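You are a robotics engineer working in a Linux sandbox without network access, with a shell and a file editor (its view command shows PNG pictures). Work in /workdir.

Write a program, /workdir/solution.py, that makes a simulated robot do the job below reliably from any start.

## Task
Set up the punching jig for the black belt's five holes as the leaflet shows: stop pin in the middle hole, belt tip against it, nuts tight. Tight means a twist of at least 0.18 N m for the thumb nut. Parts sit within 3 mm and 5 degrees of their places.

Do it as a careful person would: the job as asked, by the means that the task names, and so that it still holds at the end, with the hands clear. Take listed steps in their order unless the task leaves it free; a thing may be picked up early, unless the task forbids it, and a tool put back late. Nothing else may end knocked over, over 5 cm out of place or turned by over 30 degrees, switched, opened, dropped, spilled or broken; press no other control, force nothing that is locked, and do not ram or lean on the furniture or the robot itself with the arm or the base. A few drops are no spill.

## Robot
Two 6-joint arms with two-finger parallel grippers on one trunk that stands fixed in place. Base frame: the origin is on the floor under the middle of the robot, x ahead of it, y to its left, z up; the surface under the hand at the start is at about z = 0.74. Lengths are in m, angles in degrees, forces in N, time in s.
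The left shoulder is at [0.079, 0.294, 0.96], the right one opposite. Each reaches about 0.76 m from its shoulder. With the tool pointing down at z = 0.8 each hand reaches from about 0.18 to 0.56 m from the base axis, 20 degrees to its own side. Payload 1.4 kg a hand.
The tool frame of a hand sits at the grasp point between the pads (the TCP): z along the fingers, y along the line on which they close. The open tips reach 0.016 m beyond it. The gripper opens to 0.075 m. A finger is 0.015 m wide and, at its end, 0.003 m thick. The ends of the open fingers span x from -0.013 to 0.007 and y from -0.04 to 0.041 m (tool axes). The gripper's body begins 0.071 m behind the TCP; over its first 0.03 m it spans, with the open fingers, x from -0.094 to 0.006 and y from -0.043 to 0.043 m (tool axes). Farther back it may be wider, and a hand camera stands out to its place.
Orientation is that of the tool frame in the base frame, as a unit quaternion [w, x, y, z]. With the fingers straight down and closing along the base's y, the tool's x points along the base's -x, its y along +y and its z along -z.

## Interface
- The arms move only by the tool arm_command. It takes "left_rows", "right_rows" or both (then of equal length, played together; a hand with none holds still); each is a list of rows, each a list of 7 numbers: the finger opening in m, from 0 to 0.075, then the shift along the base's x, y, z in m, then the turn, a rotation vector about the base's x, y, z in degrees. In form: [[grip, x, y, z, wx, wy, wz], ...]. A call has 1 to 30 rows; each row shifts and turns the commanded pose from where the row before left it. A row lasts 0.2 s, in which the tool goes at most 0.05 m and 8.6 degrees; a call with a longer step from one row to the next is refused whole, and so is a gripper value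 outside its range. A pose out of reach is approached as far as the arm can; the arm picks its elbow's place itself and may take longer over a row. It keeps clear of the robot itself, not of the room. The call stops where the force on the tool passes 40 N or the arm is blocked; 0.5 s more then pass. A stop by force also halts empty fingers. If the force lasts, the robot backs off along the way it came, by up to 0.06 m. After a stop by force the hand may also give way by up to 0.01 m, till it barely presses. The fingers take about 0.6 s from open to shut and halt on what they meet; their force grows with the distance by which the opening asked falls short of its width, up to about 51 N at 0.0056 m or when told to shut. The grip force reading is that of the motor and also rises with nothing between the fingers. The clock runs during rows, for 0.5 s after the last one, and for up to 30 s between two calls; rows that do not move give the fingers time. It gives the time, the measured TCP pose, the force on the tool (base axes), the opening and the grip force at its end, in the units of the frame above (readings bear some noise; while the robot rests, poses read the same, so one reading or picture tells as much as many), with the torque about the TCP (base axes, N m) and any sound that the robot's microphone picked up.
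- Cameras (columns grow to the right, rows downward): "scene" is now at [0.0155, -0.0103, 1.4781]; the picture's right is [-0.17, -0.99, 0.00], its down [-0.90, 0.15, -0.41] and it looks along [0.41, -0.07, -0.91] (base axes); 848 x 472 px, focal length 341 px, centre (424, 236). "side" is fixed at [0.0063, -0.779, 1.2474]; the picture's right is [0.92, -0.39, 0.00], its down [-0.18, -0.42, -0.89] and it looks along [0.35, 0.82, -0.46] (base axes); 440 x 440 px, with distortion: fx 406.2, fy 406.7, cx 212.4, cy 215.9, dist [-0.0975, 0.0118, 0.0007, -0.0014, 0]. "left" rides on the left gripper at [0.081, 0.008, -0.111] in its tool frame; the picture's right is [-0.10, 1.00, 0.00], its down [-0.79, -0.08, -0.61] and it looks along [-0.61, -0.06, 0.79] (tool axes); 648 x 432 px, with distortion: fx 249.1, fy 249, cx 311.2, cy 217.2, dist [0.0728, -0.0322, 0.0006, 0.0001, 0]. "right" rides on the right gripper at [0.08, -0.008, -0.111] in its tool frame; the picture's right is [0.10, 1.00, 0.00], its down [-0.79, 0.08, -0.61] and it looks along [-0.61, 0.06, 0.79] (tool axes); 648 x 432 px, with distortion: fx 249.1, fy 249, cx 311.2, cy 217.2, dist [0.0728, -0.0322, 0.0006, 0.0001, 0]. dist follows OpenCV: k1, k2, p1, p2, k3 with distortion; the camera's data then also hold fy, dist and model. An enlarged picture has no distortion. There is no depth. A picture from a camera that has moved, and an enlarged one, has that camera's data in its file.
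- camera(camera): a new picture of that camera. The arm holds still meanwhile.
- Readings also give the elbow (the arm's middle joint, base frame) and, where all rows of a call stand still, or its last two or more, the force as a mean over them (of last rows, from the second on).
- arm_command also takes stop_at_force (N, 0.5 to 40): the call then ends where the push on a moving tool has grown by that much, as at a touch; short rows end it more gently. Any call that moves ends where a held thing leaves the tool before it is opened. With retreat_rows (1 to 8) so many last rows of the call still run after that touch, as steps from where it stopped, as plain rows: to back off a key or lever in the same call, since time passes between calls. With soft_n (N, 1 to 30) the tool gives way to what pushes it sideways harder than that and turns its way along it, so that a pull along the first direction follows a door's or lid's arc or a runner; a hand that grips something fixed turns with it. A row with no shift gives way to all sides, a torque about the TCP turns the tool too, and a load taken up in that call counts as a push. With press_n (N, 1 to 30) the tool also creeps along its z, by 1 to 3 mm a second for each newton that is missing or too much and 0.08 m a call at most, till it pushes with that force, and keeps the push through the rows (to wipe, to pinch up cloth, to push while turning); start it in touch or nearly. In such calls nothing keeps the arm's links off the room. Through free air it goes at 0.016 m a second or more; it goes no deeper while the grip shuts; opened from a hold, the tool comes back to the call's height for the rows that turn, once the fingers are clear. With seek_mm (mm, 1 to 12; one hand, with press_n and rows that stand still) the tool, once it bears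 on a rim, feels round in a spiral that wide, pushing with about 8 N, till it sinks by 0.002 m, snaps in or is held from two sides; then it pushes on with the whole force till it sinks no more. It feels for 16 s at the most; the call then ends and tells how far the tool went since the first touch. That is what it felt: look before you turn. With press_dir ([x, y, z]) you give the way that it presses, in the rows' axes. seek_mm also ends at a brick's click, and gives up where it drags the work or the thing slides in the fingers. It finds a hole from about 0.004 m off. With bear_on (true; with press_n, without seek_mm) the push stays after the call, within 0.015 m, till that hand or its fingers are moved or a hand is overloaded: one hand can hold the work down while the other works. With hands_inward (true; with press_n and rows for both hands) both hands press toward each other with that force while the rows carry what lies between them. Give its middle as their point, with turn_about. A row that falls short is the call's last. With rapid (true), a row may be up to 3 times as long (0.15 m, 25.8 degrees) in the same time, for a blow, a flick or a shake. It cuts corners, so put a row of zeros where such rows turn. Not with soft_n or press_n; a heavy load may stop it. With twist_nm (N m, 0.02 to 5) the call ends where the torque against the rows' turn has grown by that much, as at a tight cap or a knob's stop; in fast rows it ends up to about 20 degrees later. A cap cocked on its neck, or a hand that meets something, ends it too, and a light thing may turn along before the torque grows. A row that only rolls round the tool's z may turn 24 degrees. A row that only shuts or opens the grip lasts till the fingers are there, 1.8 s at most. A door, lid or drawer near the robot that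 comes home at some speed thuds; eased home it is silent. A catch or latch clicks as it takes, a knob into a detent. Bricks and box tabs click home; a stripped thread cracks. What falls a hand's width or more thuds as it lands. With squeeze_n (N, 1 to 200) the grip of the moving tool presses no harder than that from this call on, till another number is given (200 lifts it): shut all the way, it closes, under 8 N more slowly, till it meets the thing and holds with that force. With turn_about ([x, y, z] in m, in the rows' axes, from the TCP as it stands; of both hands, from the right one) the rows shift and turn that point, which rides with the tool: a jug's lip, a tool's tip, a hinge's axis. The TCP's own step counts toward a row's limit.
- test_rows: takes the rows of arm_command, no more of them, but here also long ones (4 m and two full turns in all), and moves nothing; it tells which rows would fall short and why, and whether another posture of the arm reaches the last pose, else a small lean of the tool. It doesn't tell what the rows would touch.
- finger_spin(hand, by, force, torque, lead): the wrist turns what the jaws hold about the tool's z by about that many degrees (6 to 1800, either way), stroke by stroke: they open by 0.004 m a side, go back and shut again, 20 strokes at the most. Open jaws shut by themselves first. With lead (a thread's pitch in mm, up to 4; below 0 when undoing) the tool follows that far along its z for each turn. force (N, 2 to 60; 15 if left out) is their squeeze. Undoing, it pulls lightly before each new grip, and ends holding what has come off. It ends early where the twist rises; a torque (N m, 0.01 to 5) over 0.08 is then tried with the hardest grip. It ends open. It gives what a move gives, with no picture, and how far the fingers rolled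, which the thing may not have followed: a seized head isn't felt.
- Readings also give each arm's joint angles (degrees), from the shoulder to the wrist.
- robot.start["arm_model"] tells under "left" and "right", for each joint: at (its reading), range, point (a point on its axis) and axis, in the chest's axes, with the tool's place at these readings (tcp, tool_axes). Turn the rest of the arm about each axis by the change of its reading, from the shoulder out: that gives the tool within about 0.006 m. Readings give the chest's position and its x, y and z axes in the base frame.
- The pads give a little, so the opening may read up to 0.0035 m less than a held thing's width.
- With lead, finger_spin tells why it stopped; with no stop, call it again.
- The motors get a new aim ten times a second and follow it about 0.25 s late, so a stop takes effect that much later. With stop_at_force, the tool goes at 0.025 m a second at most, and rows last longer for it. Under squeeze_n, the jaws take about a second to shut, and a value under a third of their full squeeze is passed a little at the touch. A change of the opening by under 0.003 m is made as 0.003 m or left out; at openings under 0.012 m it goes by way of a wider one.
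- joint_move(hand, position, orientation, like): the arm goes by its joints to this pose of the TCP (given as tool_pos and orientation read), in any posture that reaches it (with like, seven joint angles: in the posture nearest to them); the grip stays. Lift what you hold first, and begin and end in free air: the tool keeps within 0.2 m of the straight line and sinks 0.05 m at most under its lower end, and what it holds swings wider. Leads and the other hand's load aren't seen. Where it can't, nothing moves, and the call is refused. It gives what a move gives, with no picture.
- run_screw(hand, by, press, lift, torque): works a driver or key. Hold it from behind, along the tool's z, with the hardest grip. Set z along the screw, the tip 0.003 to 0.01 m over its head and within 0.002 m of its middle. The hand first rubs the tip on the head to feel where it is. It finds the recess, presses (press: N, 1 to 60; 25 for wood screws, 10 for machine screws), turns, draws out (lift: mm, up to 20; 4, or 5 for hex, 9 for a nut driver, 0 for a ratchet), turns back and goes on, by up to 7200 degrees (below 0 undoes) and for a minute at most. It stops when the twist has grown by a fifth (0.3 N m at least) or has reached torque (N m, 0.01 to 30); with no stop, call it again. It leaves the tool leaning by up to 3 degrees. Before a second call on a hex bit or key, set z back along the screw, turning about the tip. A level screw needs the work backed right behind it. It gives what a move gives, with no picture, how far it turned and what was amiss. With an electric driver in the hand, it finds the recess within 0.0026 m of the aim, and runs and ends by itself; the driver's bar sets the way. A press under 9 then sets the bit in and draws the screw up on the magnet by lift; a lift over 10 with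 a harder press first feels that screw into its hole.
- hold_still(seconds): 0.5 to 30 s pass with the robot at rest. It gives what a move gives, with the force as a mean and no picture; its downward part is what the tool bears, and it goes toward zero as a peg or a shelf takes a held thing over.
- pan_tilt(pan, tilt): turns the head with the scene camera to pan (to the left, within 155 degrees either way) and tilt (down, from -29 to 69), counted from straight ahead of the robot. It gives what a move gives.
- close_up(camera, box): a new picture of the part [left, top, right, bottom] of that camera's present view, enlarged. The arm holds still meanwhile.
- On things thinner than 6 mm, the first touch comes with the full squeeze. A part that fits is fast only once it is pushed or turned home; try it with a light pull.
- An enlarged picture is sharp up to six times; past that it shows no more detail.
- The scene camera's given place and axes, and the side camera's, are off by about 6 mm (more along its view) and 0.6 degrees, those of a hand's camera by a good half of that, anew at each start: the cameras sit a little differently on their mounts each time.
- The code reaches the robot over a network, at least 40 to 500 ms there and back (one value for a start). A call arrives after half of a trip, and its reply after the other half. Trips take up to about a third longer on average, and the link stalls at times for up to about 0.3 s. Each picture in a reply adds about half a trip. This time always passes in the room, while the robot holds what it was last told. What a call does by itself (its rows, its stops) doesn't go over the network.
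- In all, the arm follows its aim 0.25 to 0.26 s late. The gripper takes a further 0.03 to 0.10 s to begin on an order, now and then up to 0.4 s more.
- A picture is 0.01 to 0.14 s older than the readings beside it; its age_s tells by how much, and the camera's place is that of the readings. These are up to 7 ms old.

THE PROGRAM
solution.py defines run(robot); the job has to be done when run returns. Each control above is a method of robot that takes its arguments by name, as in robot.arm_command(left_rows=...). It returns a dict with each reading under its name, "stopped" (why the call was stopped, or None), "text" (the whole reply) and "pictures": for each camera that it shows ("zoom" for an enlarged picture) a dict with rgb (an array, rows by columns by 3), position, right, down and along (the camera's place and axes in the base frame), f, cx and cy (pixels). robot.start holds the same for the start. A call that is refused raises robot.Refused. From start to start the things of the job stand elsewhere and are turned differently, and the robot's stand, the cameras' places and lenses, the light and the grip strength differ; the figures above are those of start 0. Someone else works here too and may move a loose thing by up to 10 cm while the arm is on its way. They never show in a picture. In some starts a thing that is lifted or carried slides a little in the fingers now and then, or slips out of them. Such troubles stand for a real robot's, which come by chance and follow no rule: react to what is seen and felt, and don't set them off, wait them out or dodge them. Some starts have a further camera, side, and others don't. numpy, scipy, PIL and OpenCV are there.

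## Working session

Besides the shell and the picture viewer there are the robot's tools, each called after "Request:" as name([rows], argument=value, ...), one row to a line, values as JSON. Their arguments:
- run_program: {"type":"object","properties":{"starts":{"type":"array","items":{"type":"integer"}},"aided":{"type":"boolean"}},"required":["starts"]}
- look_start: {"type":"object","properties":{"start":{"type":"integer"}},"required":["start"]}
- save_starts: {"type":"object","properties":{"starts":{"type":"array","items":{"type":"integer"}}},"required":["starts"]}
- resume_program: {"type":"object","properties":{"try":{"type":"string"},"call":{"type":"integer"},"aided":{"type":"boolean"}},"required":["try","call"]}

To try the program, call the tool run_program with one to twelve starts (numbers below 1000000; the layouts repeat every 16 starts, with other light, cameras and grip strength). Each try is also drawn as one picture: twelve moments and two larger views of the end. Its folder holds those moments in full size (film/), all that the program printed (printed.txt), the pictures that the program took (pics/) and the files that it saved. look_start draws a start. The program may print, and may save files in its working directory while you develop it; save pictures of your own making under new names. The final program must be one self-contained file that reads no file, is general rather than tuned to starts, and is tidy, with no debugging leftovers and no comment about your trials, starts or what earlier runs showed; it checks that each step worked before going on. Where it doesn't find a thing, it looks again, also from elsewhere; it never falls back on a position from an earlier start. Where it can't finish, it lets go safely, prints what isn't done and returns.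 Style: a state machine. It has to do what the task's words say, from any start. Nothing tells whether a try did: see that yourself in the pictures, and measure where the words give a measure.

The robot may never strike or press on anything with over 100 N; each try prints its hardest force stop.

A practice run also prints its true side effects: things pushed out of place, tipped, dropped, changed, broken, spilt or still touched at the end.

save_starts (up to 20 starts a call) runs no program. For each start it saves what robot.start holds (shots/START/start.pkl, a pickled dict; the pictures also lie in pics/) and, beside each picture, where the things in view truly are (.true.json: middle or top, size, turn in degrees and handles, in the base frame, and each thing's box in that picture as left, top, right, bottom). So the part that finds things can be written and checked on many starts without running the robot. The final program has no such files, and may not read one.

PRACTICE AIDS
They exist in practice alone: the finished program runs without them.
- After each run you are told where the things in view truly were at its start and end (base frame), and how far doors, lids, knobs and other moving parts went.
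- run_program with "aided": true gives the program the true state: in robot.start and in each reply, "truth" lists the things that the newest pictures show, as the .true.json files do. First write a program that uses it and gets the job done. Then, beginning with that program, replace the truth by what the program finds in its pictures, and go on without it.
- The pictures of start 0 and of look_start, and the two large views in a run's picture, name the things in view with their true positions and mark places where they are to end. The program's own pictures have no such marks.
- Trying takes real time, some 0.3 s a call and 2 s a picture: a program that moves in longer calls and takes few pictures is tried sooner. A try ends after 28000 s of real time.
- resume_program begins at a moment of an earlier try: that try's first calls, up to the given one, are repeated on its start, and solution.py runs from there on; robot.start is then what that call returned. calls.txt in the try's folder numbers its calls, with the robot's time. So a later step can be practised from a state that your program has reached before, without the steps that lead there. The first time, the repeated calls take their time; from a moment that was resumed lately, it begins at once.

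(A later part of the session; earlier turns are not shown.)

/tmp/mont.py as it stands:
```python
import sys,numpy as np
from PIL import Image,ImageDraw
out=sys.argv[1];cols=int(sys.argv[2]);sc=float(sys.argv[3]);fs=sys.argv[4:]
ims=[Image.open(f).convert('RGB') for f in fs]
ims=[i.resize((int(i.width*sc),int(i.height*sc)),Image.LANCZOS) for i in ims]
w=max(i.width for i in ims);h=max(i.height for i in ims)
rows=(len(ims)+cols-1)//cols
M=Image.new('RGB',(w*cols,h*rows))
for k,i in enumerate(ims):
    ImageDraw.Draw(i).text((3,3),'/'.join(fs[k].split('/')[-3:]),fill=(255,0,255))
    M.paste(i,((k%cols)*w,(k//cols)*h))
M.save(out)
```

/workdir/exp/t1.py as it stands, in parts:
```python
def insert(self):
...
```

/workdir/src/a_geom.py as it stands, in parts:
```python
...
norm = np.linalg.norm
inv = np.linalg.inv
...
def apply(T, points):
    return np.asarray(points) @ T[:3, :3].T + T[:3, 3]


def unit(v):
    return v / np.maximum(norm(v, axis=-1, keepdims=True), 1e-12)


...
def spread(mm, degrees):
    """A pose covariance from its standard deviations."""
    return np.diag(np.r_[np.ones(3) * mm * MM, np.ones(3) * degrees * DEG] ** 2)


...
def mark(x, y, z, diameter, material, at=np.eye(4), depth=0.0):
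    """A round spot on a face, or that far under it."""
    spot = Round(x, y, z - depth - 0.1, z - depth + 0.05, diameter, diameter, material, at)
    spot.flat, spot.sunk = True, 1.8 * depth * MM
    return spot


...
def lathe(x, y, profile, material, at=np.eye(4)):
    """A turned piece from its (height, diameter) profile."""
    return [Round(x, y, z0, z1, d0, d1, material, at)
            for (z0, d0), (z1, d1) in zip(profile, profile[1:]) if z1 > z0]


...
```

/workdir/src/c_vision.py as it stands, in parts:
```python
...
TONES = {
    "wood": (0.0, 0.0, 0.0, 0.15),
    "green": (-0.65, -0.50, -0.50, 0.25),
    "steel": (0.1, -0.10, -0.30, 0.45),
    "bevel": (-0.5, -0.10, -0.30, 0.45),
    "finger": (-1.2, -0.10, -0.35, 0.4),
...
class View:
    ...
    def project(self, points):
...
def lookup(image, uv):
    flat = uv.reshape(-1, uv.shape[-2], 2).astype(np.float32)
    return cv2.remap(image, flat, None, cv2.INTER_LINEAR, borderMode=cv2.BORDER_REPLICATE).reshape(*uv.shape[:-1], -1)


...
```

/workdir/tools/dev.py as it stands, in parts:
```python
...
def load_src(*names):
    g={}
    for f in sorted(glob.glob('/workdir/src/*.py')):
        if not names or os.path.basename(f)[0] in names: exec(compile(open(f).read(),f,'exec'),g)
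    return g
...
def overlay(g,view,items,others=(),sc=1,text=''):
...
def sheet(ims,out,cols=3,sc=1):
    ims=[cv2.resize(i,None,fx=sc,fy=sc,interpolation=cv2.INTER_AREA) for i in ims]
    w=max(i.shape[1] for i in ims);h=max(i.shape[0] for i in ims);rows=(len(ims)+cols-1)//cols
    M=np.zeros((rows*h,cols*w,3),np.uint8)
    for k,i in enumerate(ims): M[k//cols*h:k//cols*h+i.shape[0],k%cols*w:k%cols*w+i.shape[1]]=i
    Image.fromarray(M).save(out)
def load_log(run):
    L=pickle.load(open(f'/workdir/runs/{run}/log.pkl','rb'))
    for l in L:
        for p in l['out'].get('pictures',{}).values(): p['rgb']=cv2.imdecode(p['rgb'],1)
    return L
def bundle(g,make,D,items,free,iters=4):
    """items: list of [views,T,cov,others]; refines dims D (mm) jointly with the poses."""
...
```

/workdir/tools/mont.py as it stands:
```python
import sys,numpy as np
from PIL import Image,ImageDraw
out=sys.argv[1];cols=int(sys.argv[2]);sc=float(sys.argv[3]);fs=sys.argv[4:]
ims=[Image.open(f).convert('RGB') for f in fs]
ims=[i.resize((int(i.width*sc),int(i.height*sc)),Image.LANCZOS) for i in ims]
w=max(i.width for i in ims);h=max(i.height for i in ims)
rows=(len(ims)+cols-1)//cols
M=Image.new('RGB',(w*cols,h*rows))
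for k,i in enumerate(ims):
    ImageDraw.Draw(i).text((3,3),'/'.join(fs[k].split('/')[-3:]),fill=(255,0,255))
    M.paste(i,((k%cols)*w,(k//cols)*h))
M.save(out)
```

View /tmp/m.png

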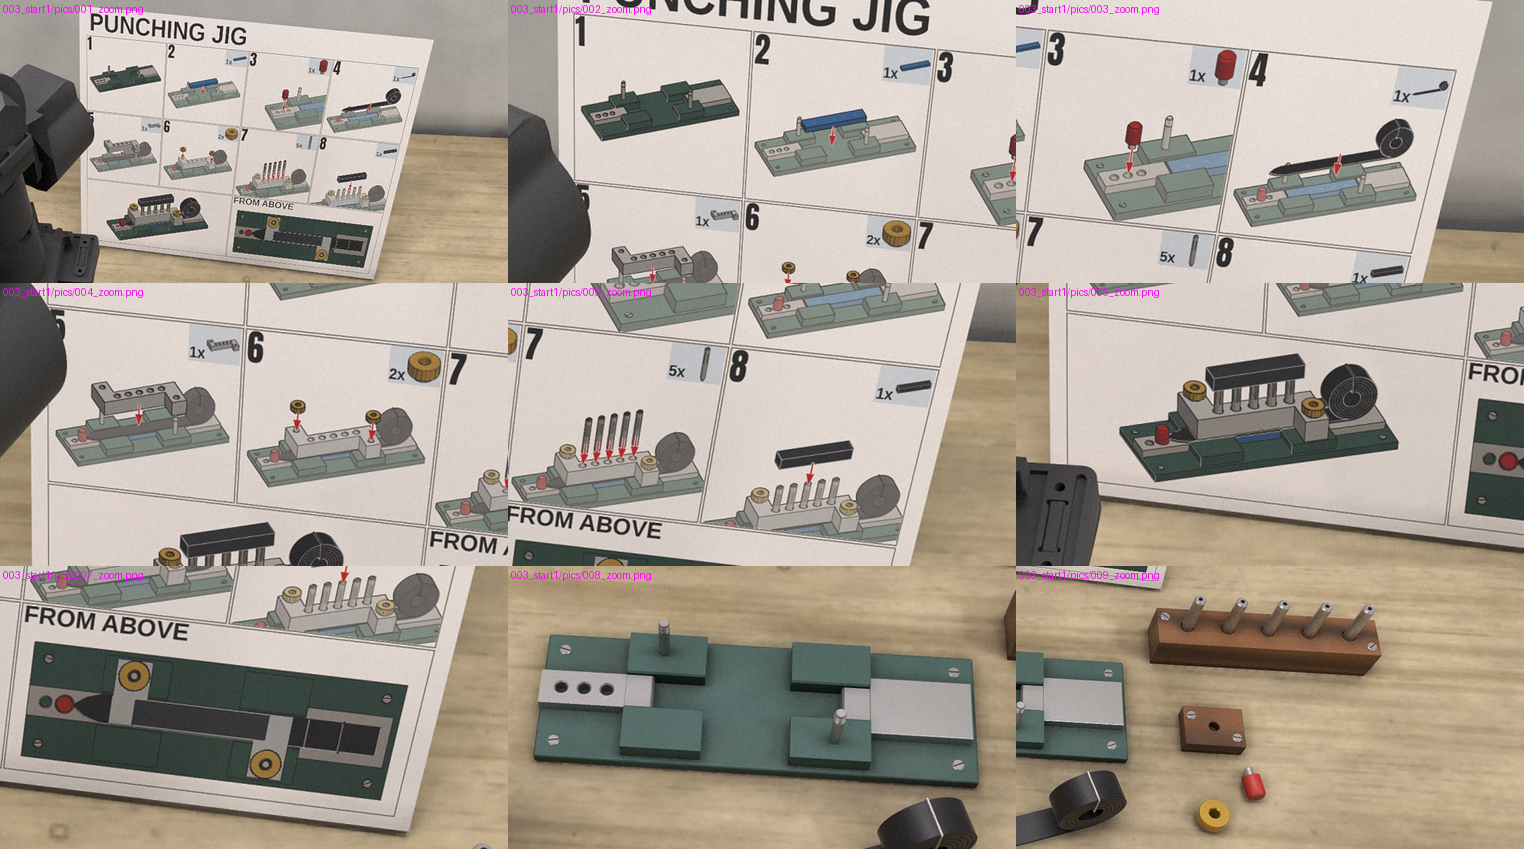

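```bash
cd /workdir && python tools/mont.py /tmp/m.png 3 0.8 runs/010_start0/fits/{095,096,097}_pin.jpg runs/010_start0/fits/{008_pin,014_nut,016_nut}.jpg;  python tools/mont.py /tmp/n.png 1 1 runs/010_start0/fits/{099,107}_pin.jpg; cat /tmp/models.py | head -80; cat /tmp/bp.py | head -60
```

```text
def jig(d):
    s=[box(d['px0'],d['px1'],-d['py'],d['py'],0,d['pz'],'green')]
    for sx in (-1,1):
        for sy in (-1,1):
            s.append(box(sx*d['bx0'],sx*d['bx1'],sy*d['by0'],sy*d['by1'],d['pz'],d['bz'],'green'))
            s.append(mark(d['sx0'] if sx<0 else d['sx1'],sy*d['sy'],d['pz']+d['sh'],d['sd'],'steel'))
        s+=lathe(sx*d['ux'],-sx*d['uy'],[(d['bz'],d['ud']),(d['uz']-d['uc'],d['ud']),(d['uz'],d['ud1'])],'steel')
    s.append(box(d['ax0'],-d['seat'],-d['ay'],d['ay'],d['pz'],d['az'],'steel'))
    s.append(box(d['seat'],d['bx1'],-d['ny'],d['ny'],d['pz'],d['az'],'steel'))
    s.append(box(d['bx1'],d['rx1'],-d['ry'],d['ry'],d['pz'],d['az'],'steel'))
    for k in (-1,0,1): s.append(mark(d['hx']+k*d['hp'],0,d['az'],d['hd'],'hole'))
    return s
JD=dict(px0=-144,px1=160,py=50,pz=10,bx0=30,bx1=85,by0=13.5,by1=46,bz=24,sx0=-132,sx1=146,sy=37,sh=0.3,sd=7.5,ux=60,uy=31,ud=8,uz=62,uc=1.5,ud1=5.5,ax0=-144,seat=66,ay=13.2,ny=13,az=20,rx1=155,ry=22,hx=-113,hp=16,hd=9)
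import json,numpy as np
def bp(f,u,v,z):
    c=json.load(open(f)); d=np.array(c['along'])+np.array(c['right'])*(u-c['cx'])/c['f']+np.array(c['down'])*(v-c['cy'])/c['f']
    p=np.array(c['position']); return ((p+d*(z-p[2])/d[2])*1000).round(1)
f='runs/003_start1/pics/008_zoom.json'
for n,u,v,z in [('plate FL',70,115,.75),('plate FR',775,155,.75),('plate NR',785,362,.75),('plate NL',44,318,.75),('plate NR foot',783,370,.74),
 ('screw',96,139,.75),('screw',744,177,.75),('screw',751,332,.75),('screw',75,290,.75),
 ('h1',89,201,.76),('h2',127,203,.76),('h3',165,206,.76),('strip FL',57,172,.76),('strip NL',51,227,.76),('strip FR',244,183,.76),
 ('blk1 FL',205,111,.764),('blk1 FR',334,119,.764),('blk1 NR',331,185,.764),('blk1 NR foot',332,198,.75),
 ('blk2 FL',192,235,.764),('blk2 FR',325,241,.764),('blk2 NR',322,308,.764),('blk2 NR foot',321,322,.75),
 ('blk3 FL',476,127,.764),('blk3 FR',605,134,.764),('blk3 NL',474,195,.764),
 ('blk4 FL',472,250,.764),('blk4 NR',606,326,.764),
 ('rest FL',605,187,.76),('rest FR',773,197,.76),('rest NR',777,289,.76),('neck',558,203,.76),
 ('stud foot',261,144,.764),('stud top',261,94,.81),('stud foot',546,290,.764),('stud top',555,246,.81)]:
    print(n,bp(f,u,v,z))
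f='runs/003_start1/pics/009_zoom.json'
for n,u,v,z in [('rack FL',1084,70,.775),('rack FR',1447,91,.775),('rack NR',1457,150,.775),('rack NL',1087,129,.775),('foot',1072,162,.74),('foot',1428,183,.74),('p0',1156,56,.818),('p4',1438,71,.818),('hole',1134,101,.775),
  ('blk',1127,234,.755),('blk',1225,239,.755),('blk',1232,298,.755),('blk foot',1228,314,.74),('hole',1178,267,.755)]:
    print(n,bp(f,u-848,v,z))
f='runs/003_start1/pics/010_zoom.json'
G=[bp(f,u,v-472,.768) for u,v in [(262,563),(314,586),(279,644),(516,751),(453,865),(394,838),(430,772),(195,664),(274,597),(267,668),(310,687),(352,707),(396,726),(440,746),(437,823)]]
G=np.array(G)[:,:2]; c=G[11]; d=G[13]-G[9]; d/=np.linalg.norm(d); print(c,np.degrees(np.arctan2(d[1],d[0]))); print(((G-c)@np.array([d,[-d[1],d[0]]]).T).round(1))
f='runs/003_start1/pics/011_zoom.json'
G=[bp(f,u-848,v-472,.744) for u,v in [(902,826),(907,818),(925,800),(955,781),(1422,660),(1445,718),(972,845),(935,843),(908,835)]]
G=np.array(G)[:,:2]; c=np.array([312,-48]); d=np.array([np.cos(np.radians(-71)),np.sin(np.radians(-71))]);print(((G-c)@np.array([d,[-d[1],d[0]]]).T).round(1))
```

View /tmp/m.png

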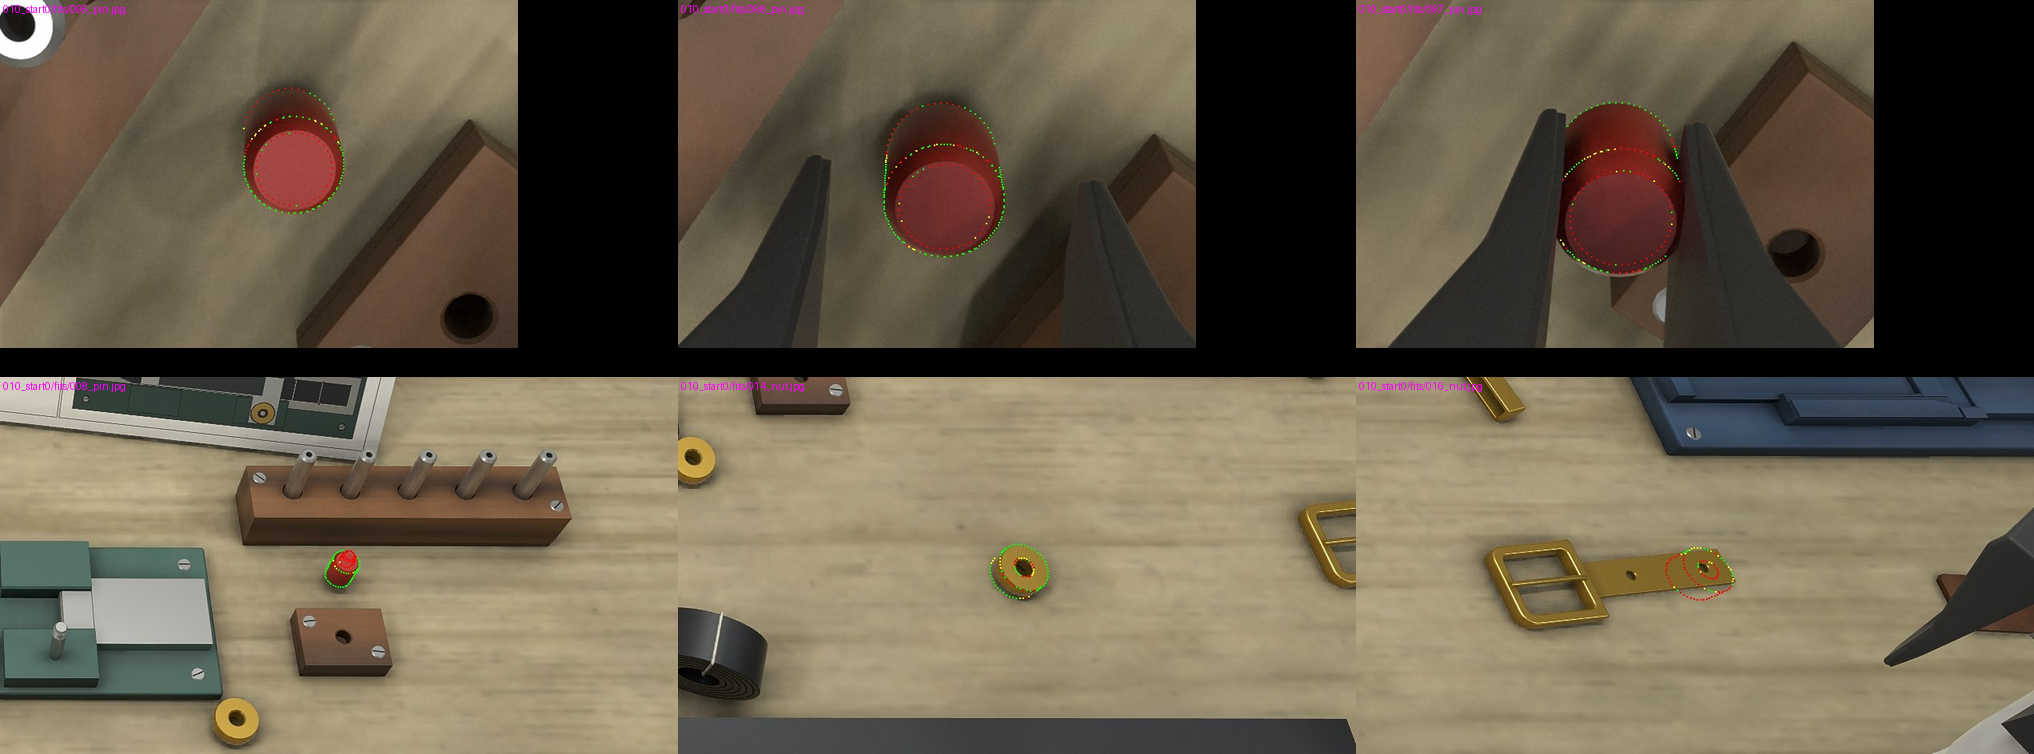

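View /tmp/n.png

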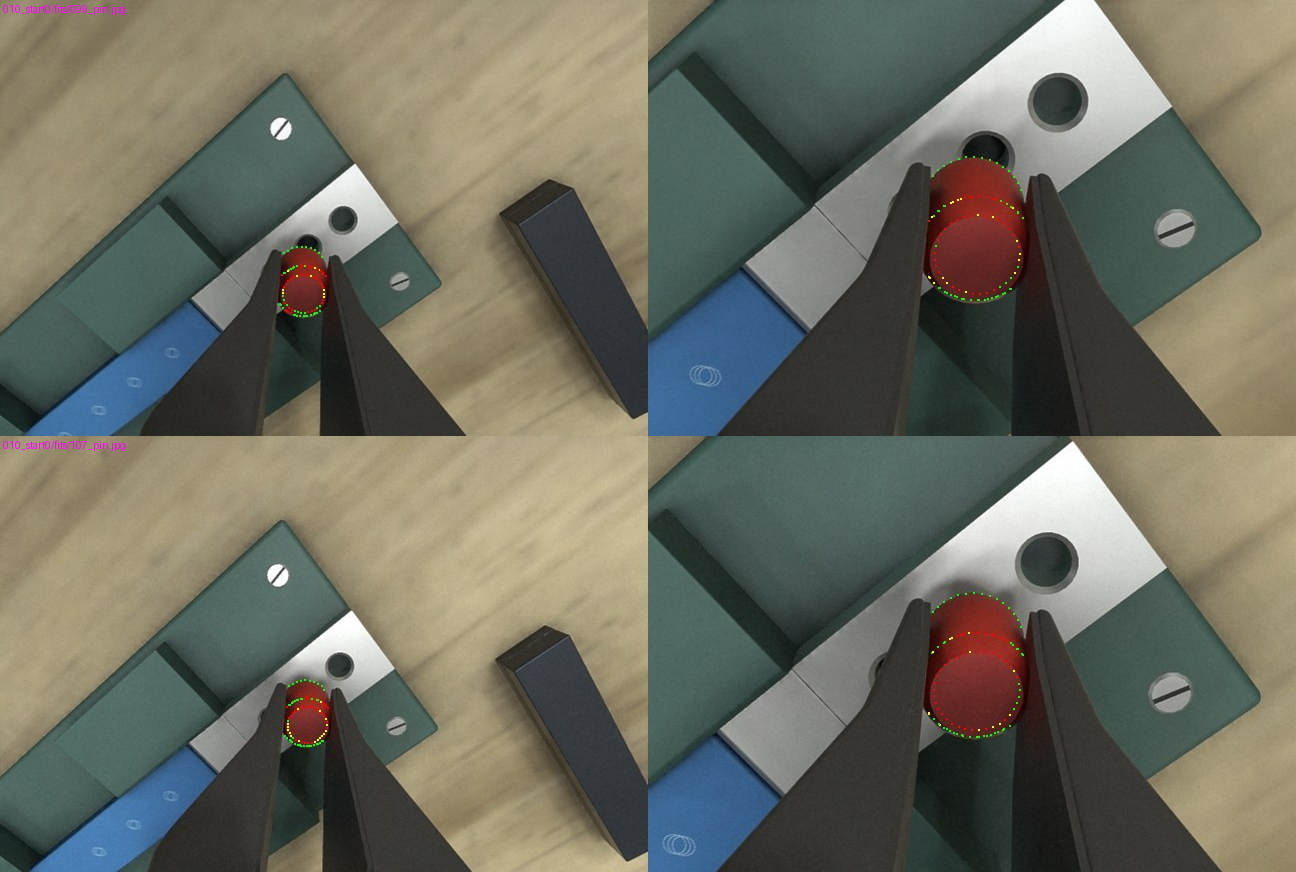

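```bash
cd /workdir && cat >> tools/dev.py <<'EOF'
def fit_items(g,run,name,pick=None):
    L=load_log(run); F=pickle.load(open(f'/workdir/runs/{run}/fits.pkl','rb')); out=[]
    for f in F:
        if f['name']!=name or (pick and not pick(f)): continue
        views=[g['View'](list(L[c-1]['out']['pictures'].values())[0],cam) for c,cam in f['cams']]
        st=L[f['call']-1]['state']; others=[]
        for n,k,T in f['others']:
            if n=='hand' and k>2:
                side=min(('left','right'),key=lambda s:np.linalg.norm(np.array(st[s+'_tool_pos'])-T[:3,3])); others.append((g['hand_solids'](st[side+'_grip_width']),T))
            elif n=='jig' and name!='jig': others.append((g['JIG'].solids,T))
        out.append([views,f['fit'][0],f['cov'],others,1,f['n']])
    return out
EOF
cat > /tmp/r1.py <<'EOF'
import sys; sys.path.insert(0,'/workdir/tools')
from dev import *
g=load_src(); globals().update(g)
it=fit_items(g,'010_start0','pin',lambda f:f['n']>=95 and f['fit'][2]>0.5)
print([i[5] for i in it])
def make(d): return lathe(0,0,[(-14,6),(-13,7.6),(-5,7.6)],'steel')+lathe(0,0,[(d['b'],d['D']),(d['c'],d['D']),(14,d['t'])],'red')
for i in it: i[2]=spread(1.5,np.array([.5,.5,.5]))
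D=bundle(g,make,dict(b=-5,D=16,c=11,t=13.2),it,['b','D','c','t'],5)
sheet([overlay(g,i[0][-1],[(make(D),i[1])],i[3]) for i in it[:6]],'/tmp/m.png',3)
EOF
python /tmp/r1.py; python - <<'EOF'
import sys; sys.path.insert(0,'/workdir/tools')
from dev import *
L=load_log('007_start1')
for l in L:
    if l['out'].get('pictures'): print(l['n'],l['name'],l['args'],end=' | ')
EOF
```

```text
[95, 96, 97, 99, 101, 103, 105, 107, 109]
0 [0.795 0.64 ] [0.72 0.53] {'b': -5.24, 'D': 16.01, 'c': 11.06, 't': 13.31}
1 [0.808 0.612] [0.73 0.54] {'b': -5.38, 'D': 15.98, 'c': 11.14, 't': 13.39}
2 [0.81  0.599] [0.74 0.51] {'b': -5.49, 'D': 15.96, 'c': 11.22, 't': 13.48}
3 [0.814 0.595] [0.76 0.52] {'b': -5.56, 'D': 15.93, 'c': 11.34, 't': 13.58}
4 [0.818 0.589] [0.77 0.49] {'b': -5.59, 'D': 15.91, 'c': 11.46, 't': 13.69}
4 camera {'camera': 'scene'} | 5 close_up {'camera': 'scene', 'box': [354, 214, 508, 300]} | 7 close_up {'camera': 'scene', 'box': [303, 190, 491, 295]} | 8 close_up {'camera': 'scene', 'box': [154, 128, 578, 364]} | 10 close_up {'camera': 'scene', 'box': [303, 195, 492, 300]} | 11 close_up {'camera': 'scene', 'box': [155, 129, 579, 365]} | 14 close_up {'camera': 'left', 'box': [149, 25, 473, 241]} | 16 close_up {'camera': 'left', 'box': [149, 24, 473, 240]} | 18 close_up {'camera': 'left', 'box': [146, 23, 470, 239]} | 21 close_up {'camera': 'left', 'box': [161, 48, 456, 244]} | 23 close_up {'camera': 'left', 'box': [161, 50, 456, 246]} | 25 close_up {'camera': 'left', 'box': [164, 47, 459, 243]} | 28 close_up {'camera': 'left', 'box': [146, 32, 470, 248]} | 30 close_up {'camera': 'left', 'box': [146, 34, 470, 250]} | 32 close_up {'camera': 'left', 'box': [147, 34, 471, 250]} | 34 close_up {'camera': 'left', 'box': [227, 102, 389, 210]} | 36 close_up {'camera': 'left', 'box':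 [228, 95, 390, 203]} | 38 close_up {'camera': 'left', 'box': [226, 101, 388, 209]} | 41 close_up {'camera': 'left', 'box': [198, 66, 414, 210]} | 43 close_up {'camera': 'left', 'box': [198, 68, 414, 212]} | 45 close_up {'camera': 'left', 'box': [204, 71, 420, 215]} | 48 close_up {'camera': 'left', 'box': [150, 27, 474, 243]} | 50 close_up {'camera': 'left', 'box': [144, 37, 468, 253]} | 52 close_up {'camera': 'left', 'box': [146, 41, 470, 257]} | 57 close_up {'camera': 'right', 'box': [204, 64, 420, 208]} | 59 close_up {'camera': 'right', 'box': [206, 66, 422, 210]} | 61 close_up {'camera': 'right', 'box': [203, 65, 419, 209]} | 64 close_up {'camera': 'right', 'box': [148, 29, 472, 245]} | 66 close_up {'camera': 'right', 'box': [151, 26, 475, 242]} | 68 close_up {'camera': 'right', 'box': [147, 27, 471, 243]} | 71 close_up {'camera': 'right', 'box': [233, 95, 395, 203]} | 73 close_up {'camera': 'right', 'box': [231, 93, 393, 201]} | 75 close_up {'camera': 'right', 'box': [231, 95, 393, 203]} | 79 close_up {'camera': 'right', 'box': [204, 62, 420, 206]} | 81 close_up {'camera': 'right', 'box': [202, 60, 418, 204]} | 83 close_up {'camera': 'right', 'box': [202, 61, 418, 205]} | 
```

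View /tmp/m.png

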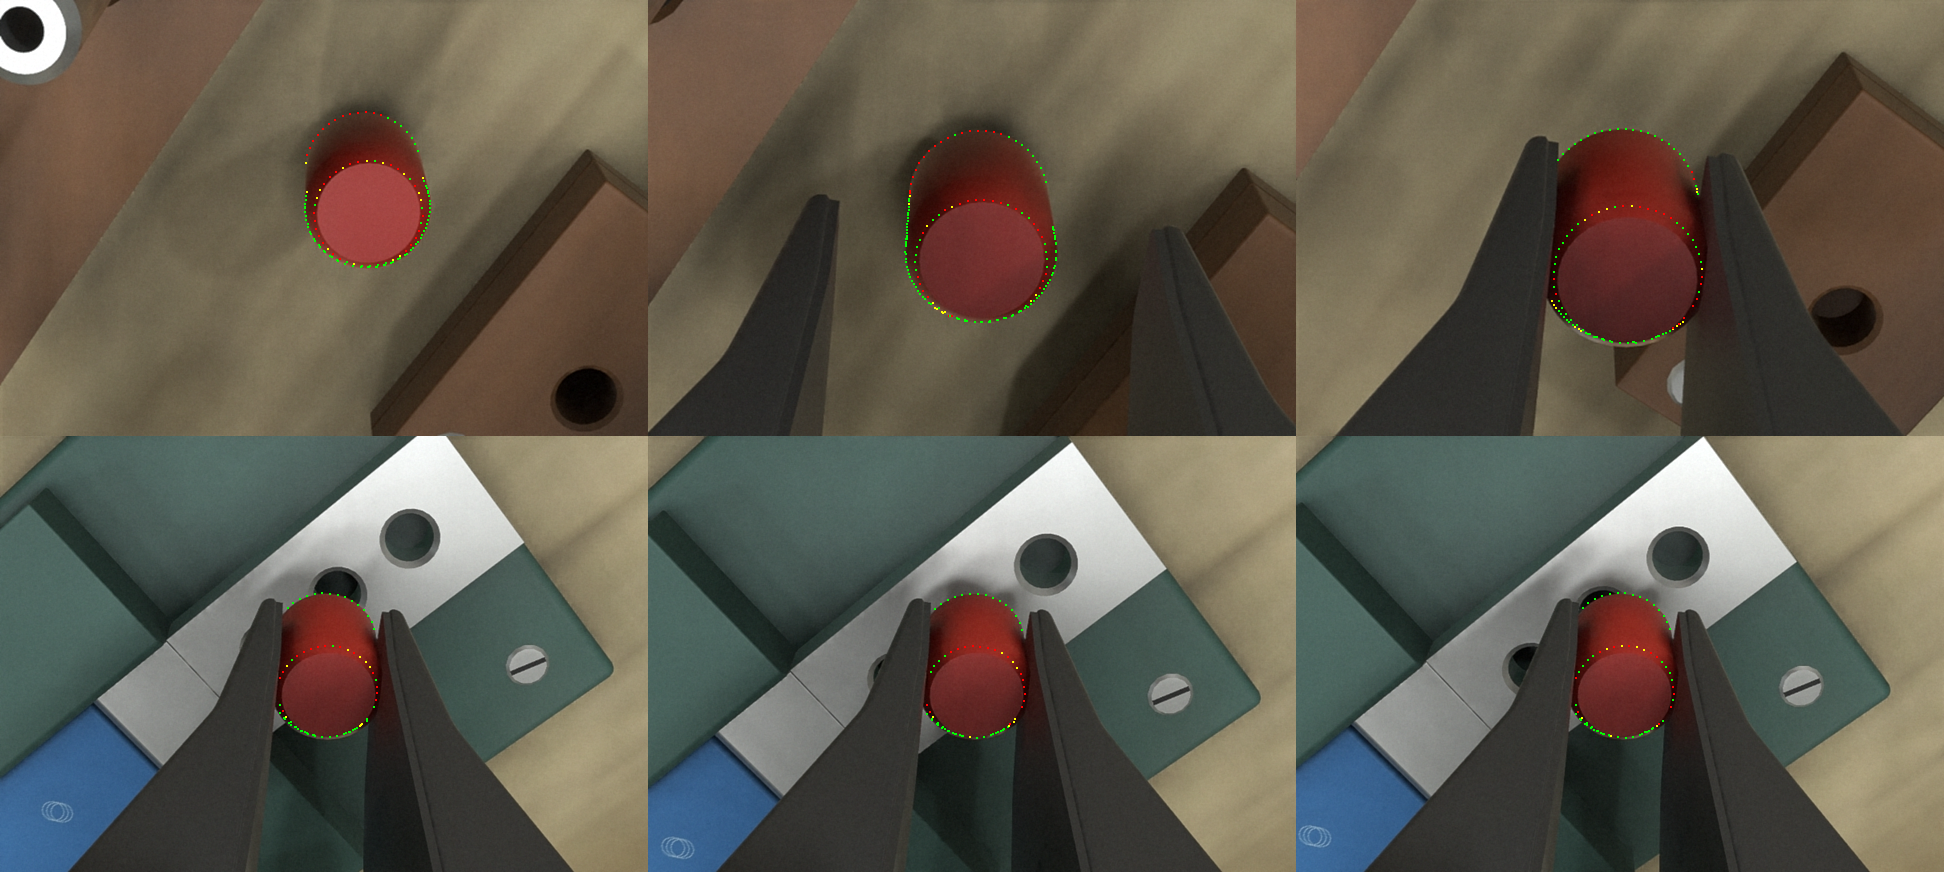

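```bash
cd /workdir && python - <<'EOF'
import sys; sys.path.insert(0,'/workdir/tools')
from dev import *
L=load_log('007_start1')
ims=[]
for n in (34,36,38,71,73,75,79,81,83):
    im=L[n-1]['out']['pictures']['zoom']['rgb'].copy(); cv2.putText(im,str(n),(4,14),0,0.5,(255,0,255),1); ims.append(im)
sheet(ims,'/tmp/m.png',3)
EOF
```

```text
(no output)
```

View /tmp/m.png

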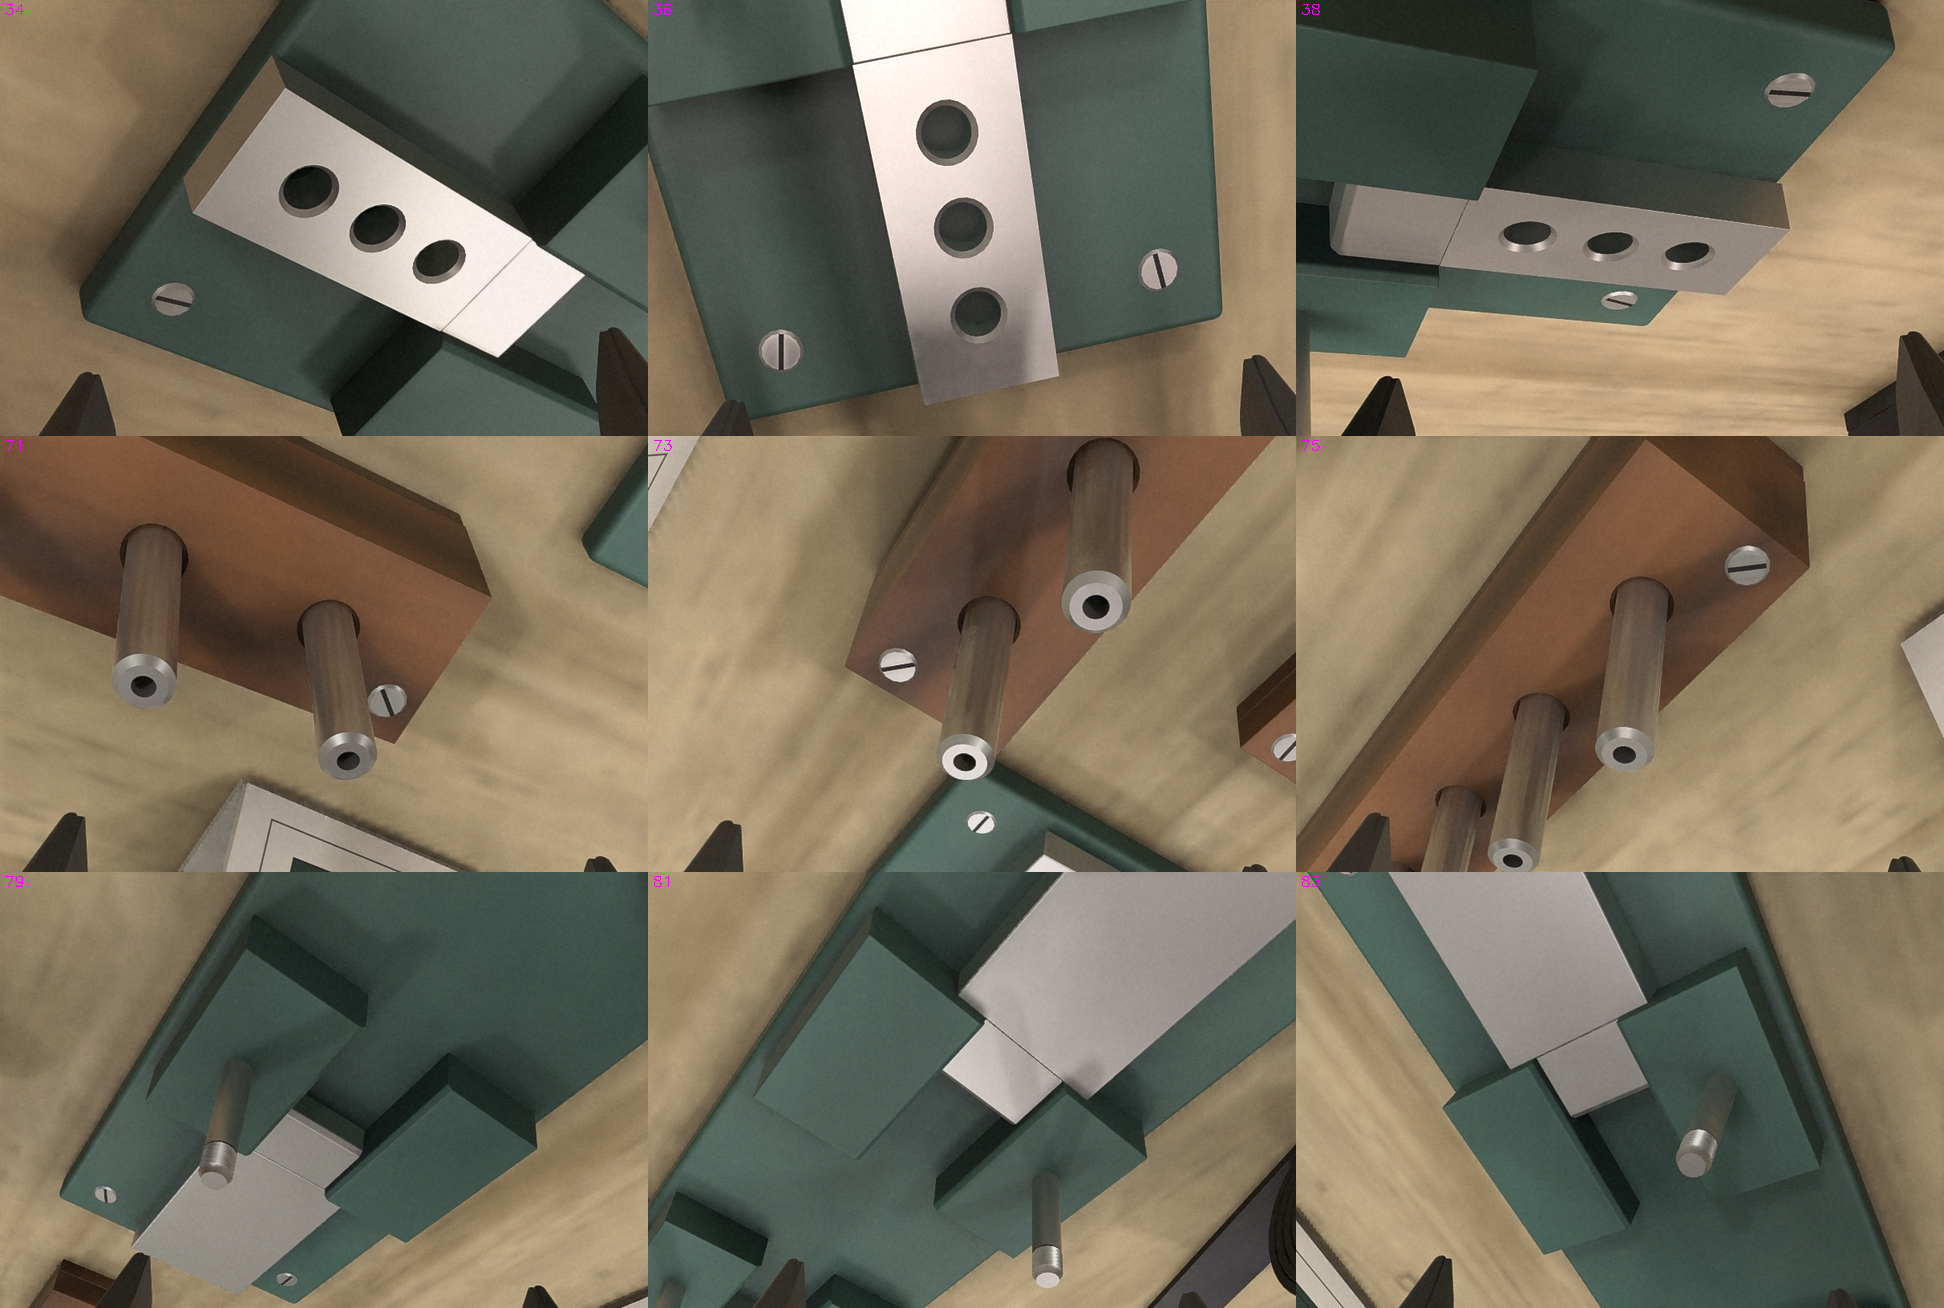

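```bash
cd /workdir && cat > /tmp/r1.py <<'EOF'
import sys; sys.path.insert(0,'/workdir/tools')
from dev import *
np.set_printoptions(precision=2,suppress=True)
g=load_src(); globals().update(g)
it=fit_items(g,'010_start0','pin',lambda f:f['n']>=95 and f['fit'][2]>0.5)
for i in it[:5]:
    v=i[0][-1]; T=i[1]; e=apply(inv(T),v.eye); d=unit(e*[1,1,0])
    print([lookup(cv2.GaussianBlur(v.tone,(0,0),2),v.project(apply(T,[p]))[None])[0,0] for p in [d*0.004+[0,0,.014],d*0.0073+[0,0,.0125],d*0.008+[0,0,.005]]])
TONES['red top']=(-0.6,0.75,0.25,0.4)
def make(d): return lathe(0,0,[(-14,6),(-13,7.6),(-5,7.6)],'steel')+lathe(0,0,[(d['b'],d['D']),(d['c'],d['D']),(14,d['t'])],'red')+[mark(0,0,14,d['t'],'red top')]
for i in it: i[2]=spread(1.5,np.array([.5,.5,.5]))
D=bundle(g,make,dict(b=-5,D=16,c=11,t=13.0),it,['b','D','c','t'],5)
sheet([overlay(g,i[0][-1],[(make(D),i[1])],i[3]) for i in it[:6]],'/tmp/m.png',3)
EOF
python /tmp/r1.py
```

```text
[array([4.63, 0.76, 0.42], dtype=float32), array([3.76, 1.12, 0.8 ], dtype=float32), array([3.89, 0.53, 0.5 ], dtype=float32)]
[array([4.33, 0.75, 0.42], dtype=float32), array([3.78, 1.12, 0.8 ], dtype=float32), array([3.84, 0.63, 0.54], dtype=float32)]
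[array([4.26, 0.76, 0.42], dtype=float32), array([3.96, 1.14, 0.79], dtype=float32), array([3.87, 1.05, 0.78], dtype=float32)]
[array([4.37, 0.82, 0.46], dtype=float32), array([4.23, 1.07, 0.76], dtype=float32), array([4.18, 1.01, 0.7 ], dtype=float32)]
[array([4.35, 0.81, 0.46], dtype=float32), array([4.21, 1.08, 0.75], dtype=float32), array([4.13, 1.04, 0.71], dtype=float32)]
0 [0.79 0.62] [0.71 0.55] {'b': -5.69, 'D': 16.04, 'c': 11.0, 't': 13.0}
1 [0.83 0.53] [0.73 0.47] {'b': -5.76, 'D': 16.03, 'c': 11.06, 't': 13.0}
2 [0.83 0.5 ] [0.73 0.45] {'b': -5.71, 'D': 16.04, 'c': 11.08, 't': 13.0}
3 [0.83 0.49] [0.72 0.43] {'b': -5.64, 'D': 16.05, 'c': 11.07, 't': 13.01}
4 [0.83 0.48] [0.72 0.43] {'b': -5.57, 'D': 16.07, 'c': 11.06, 't': 13.02}
```

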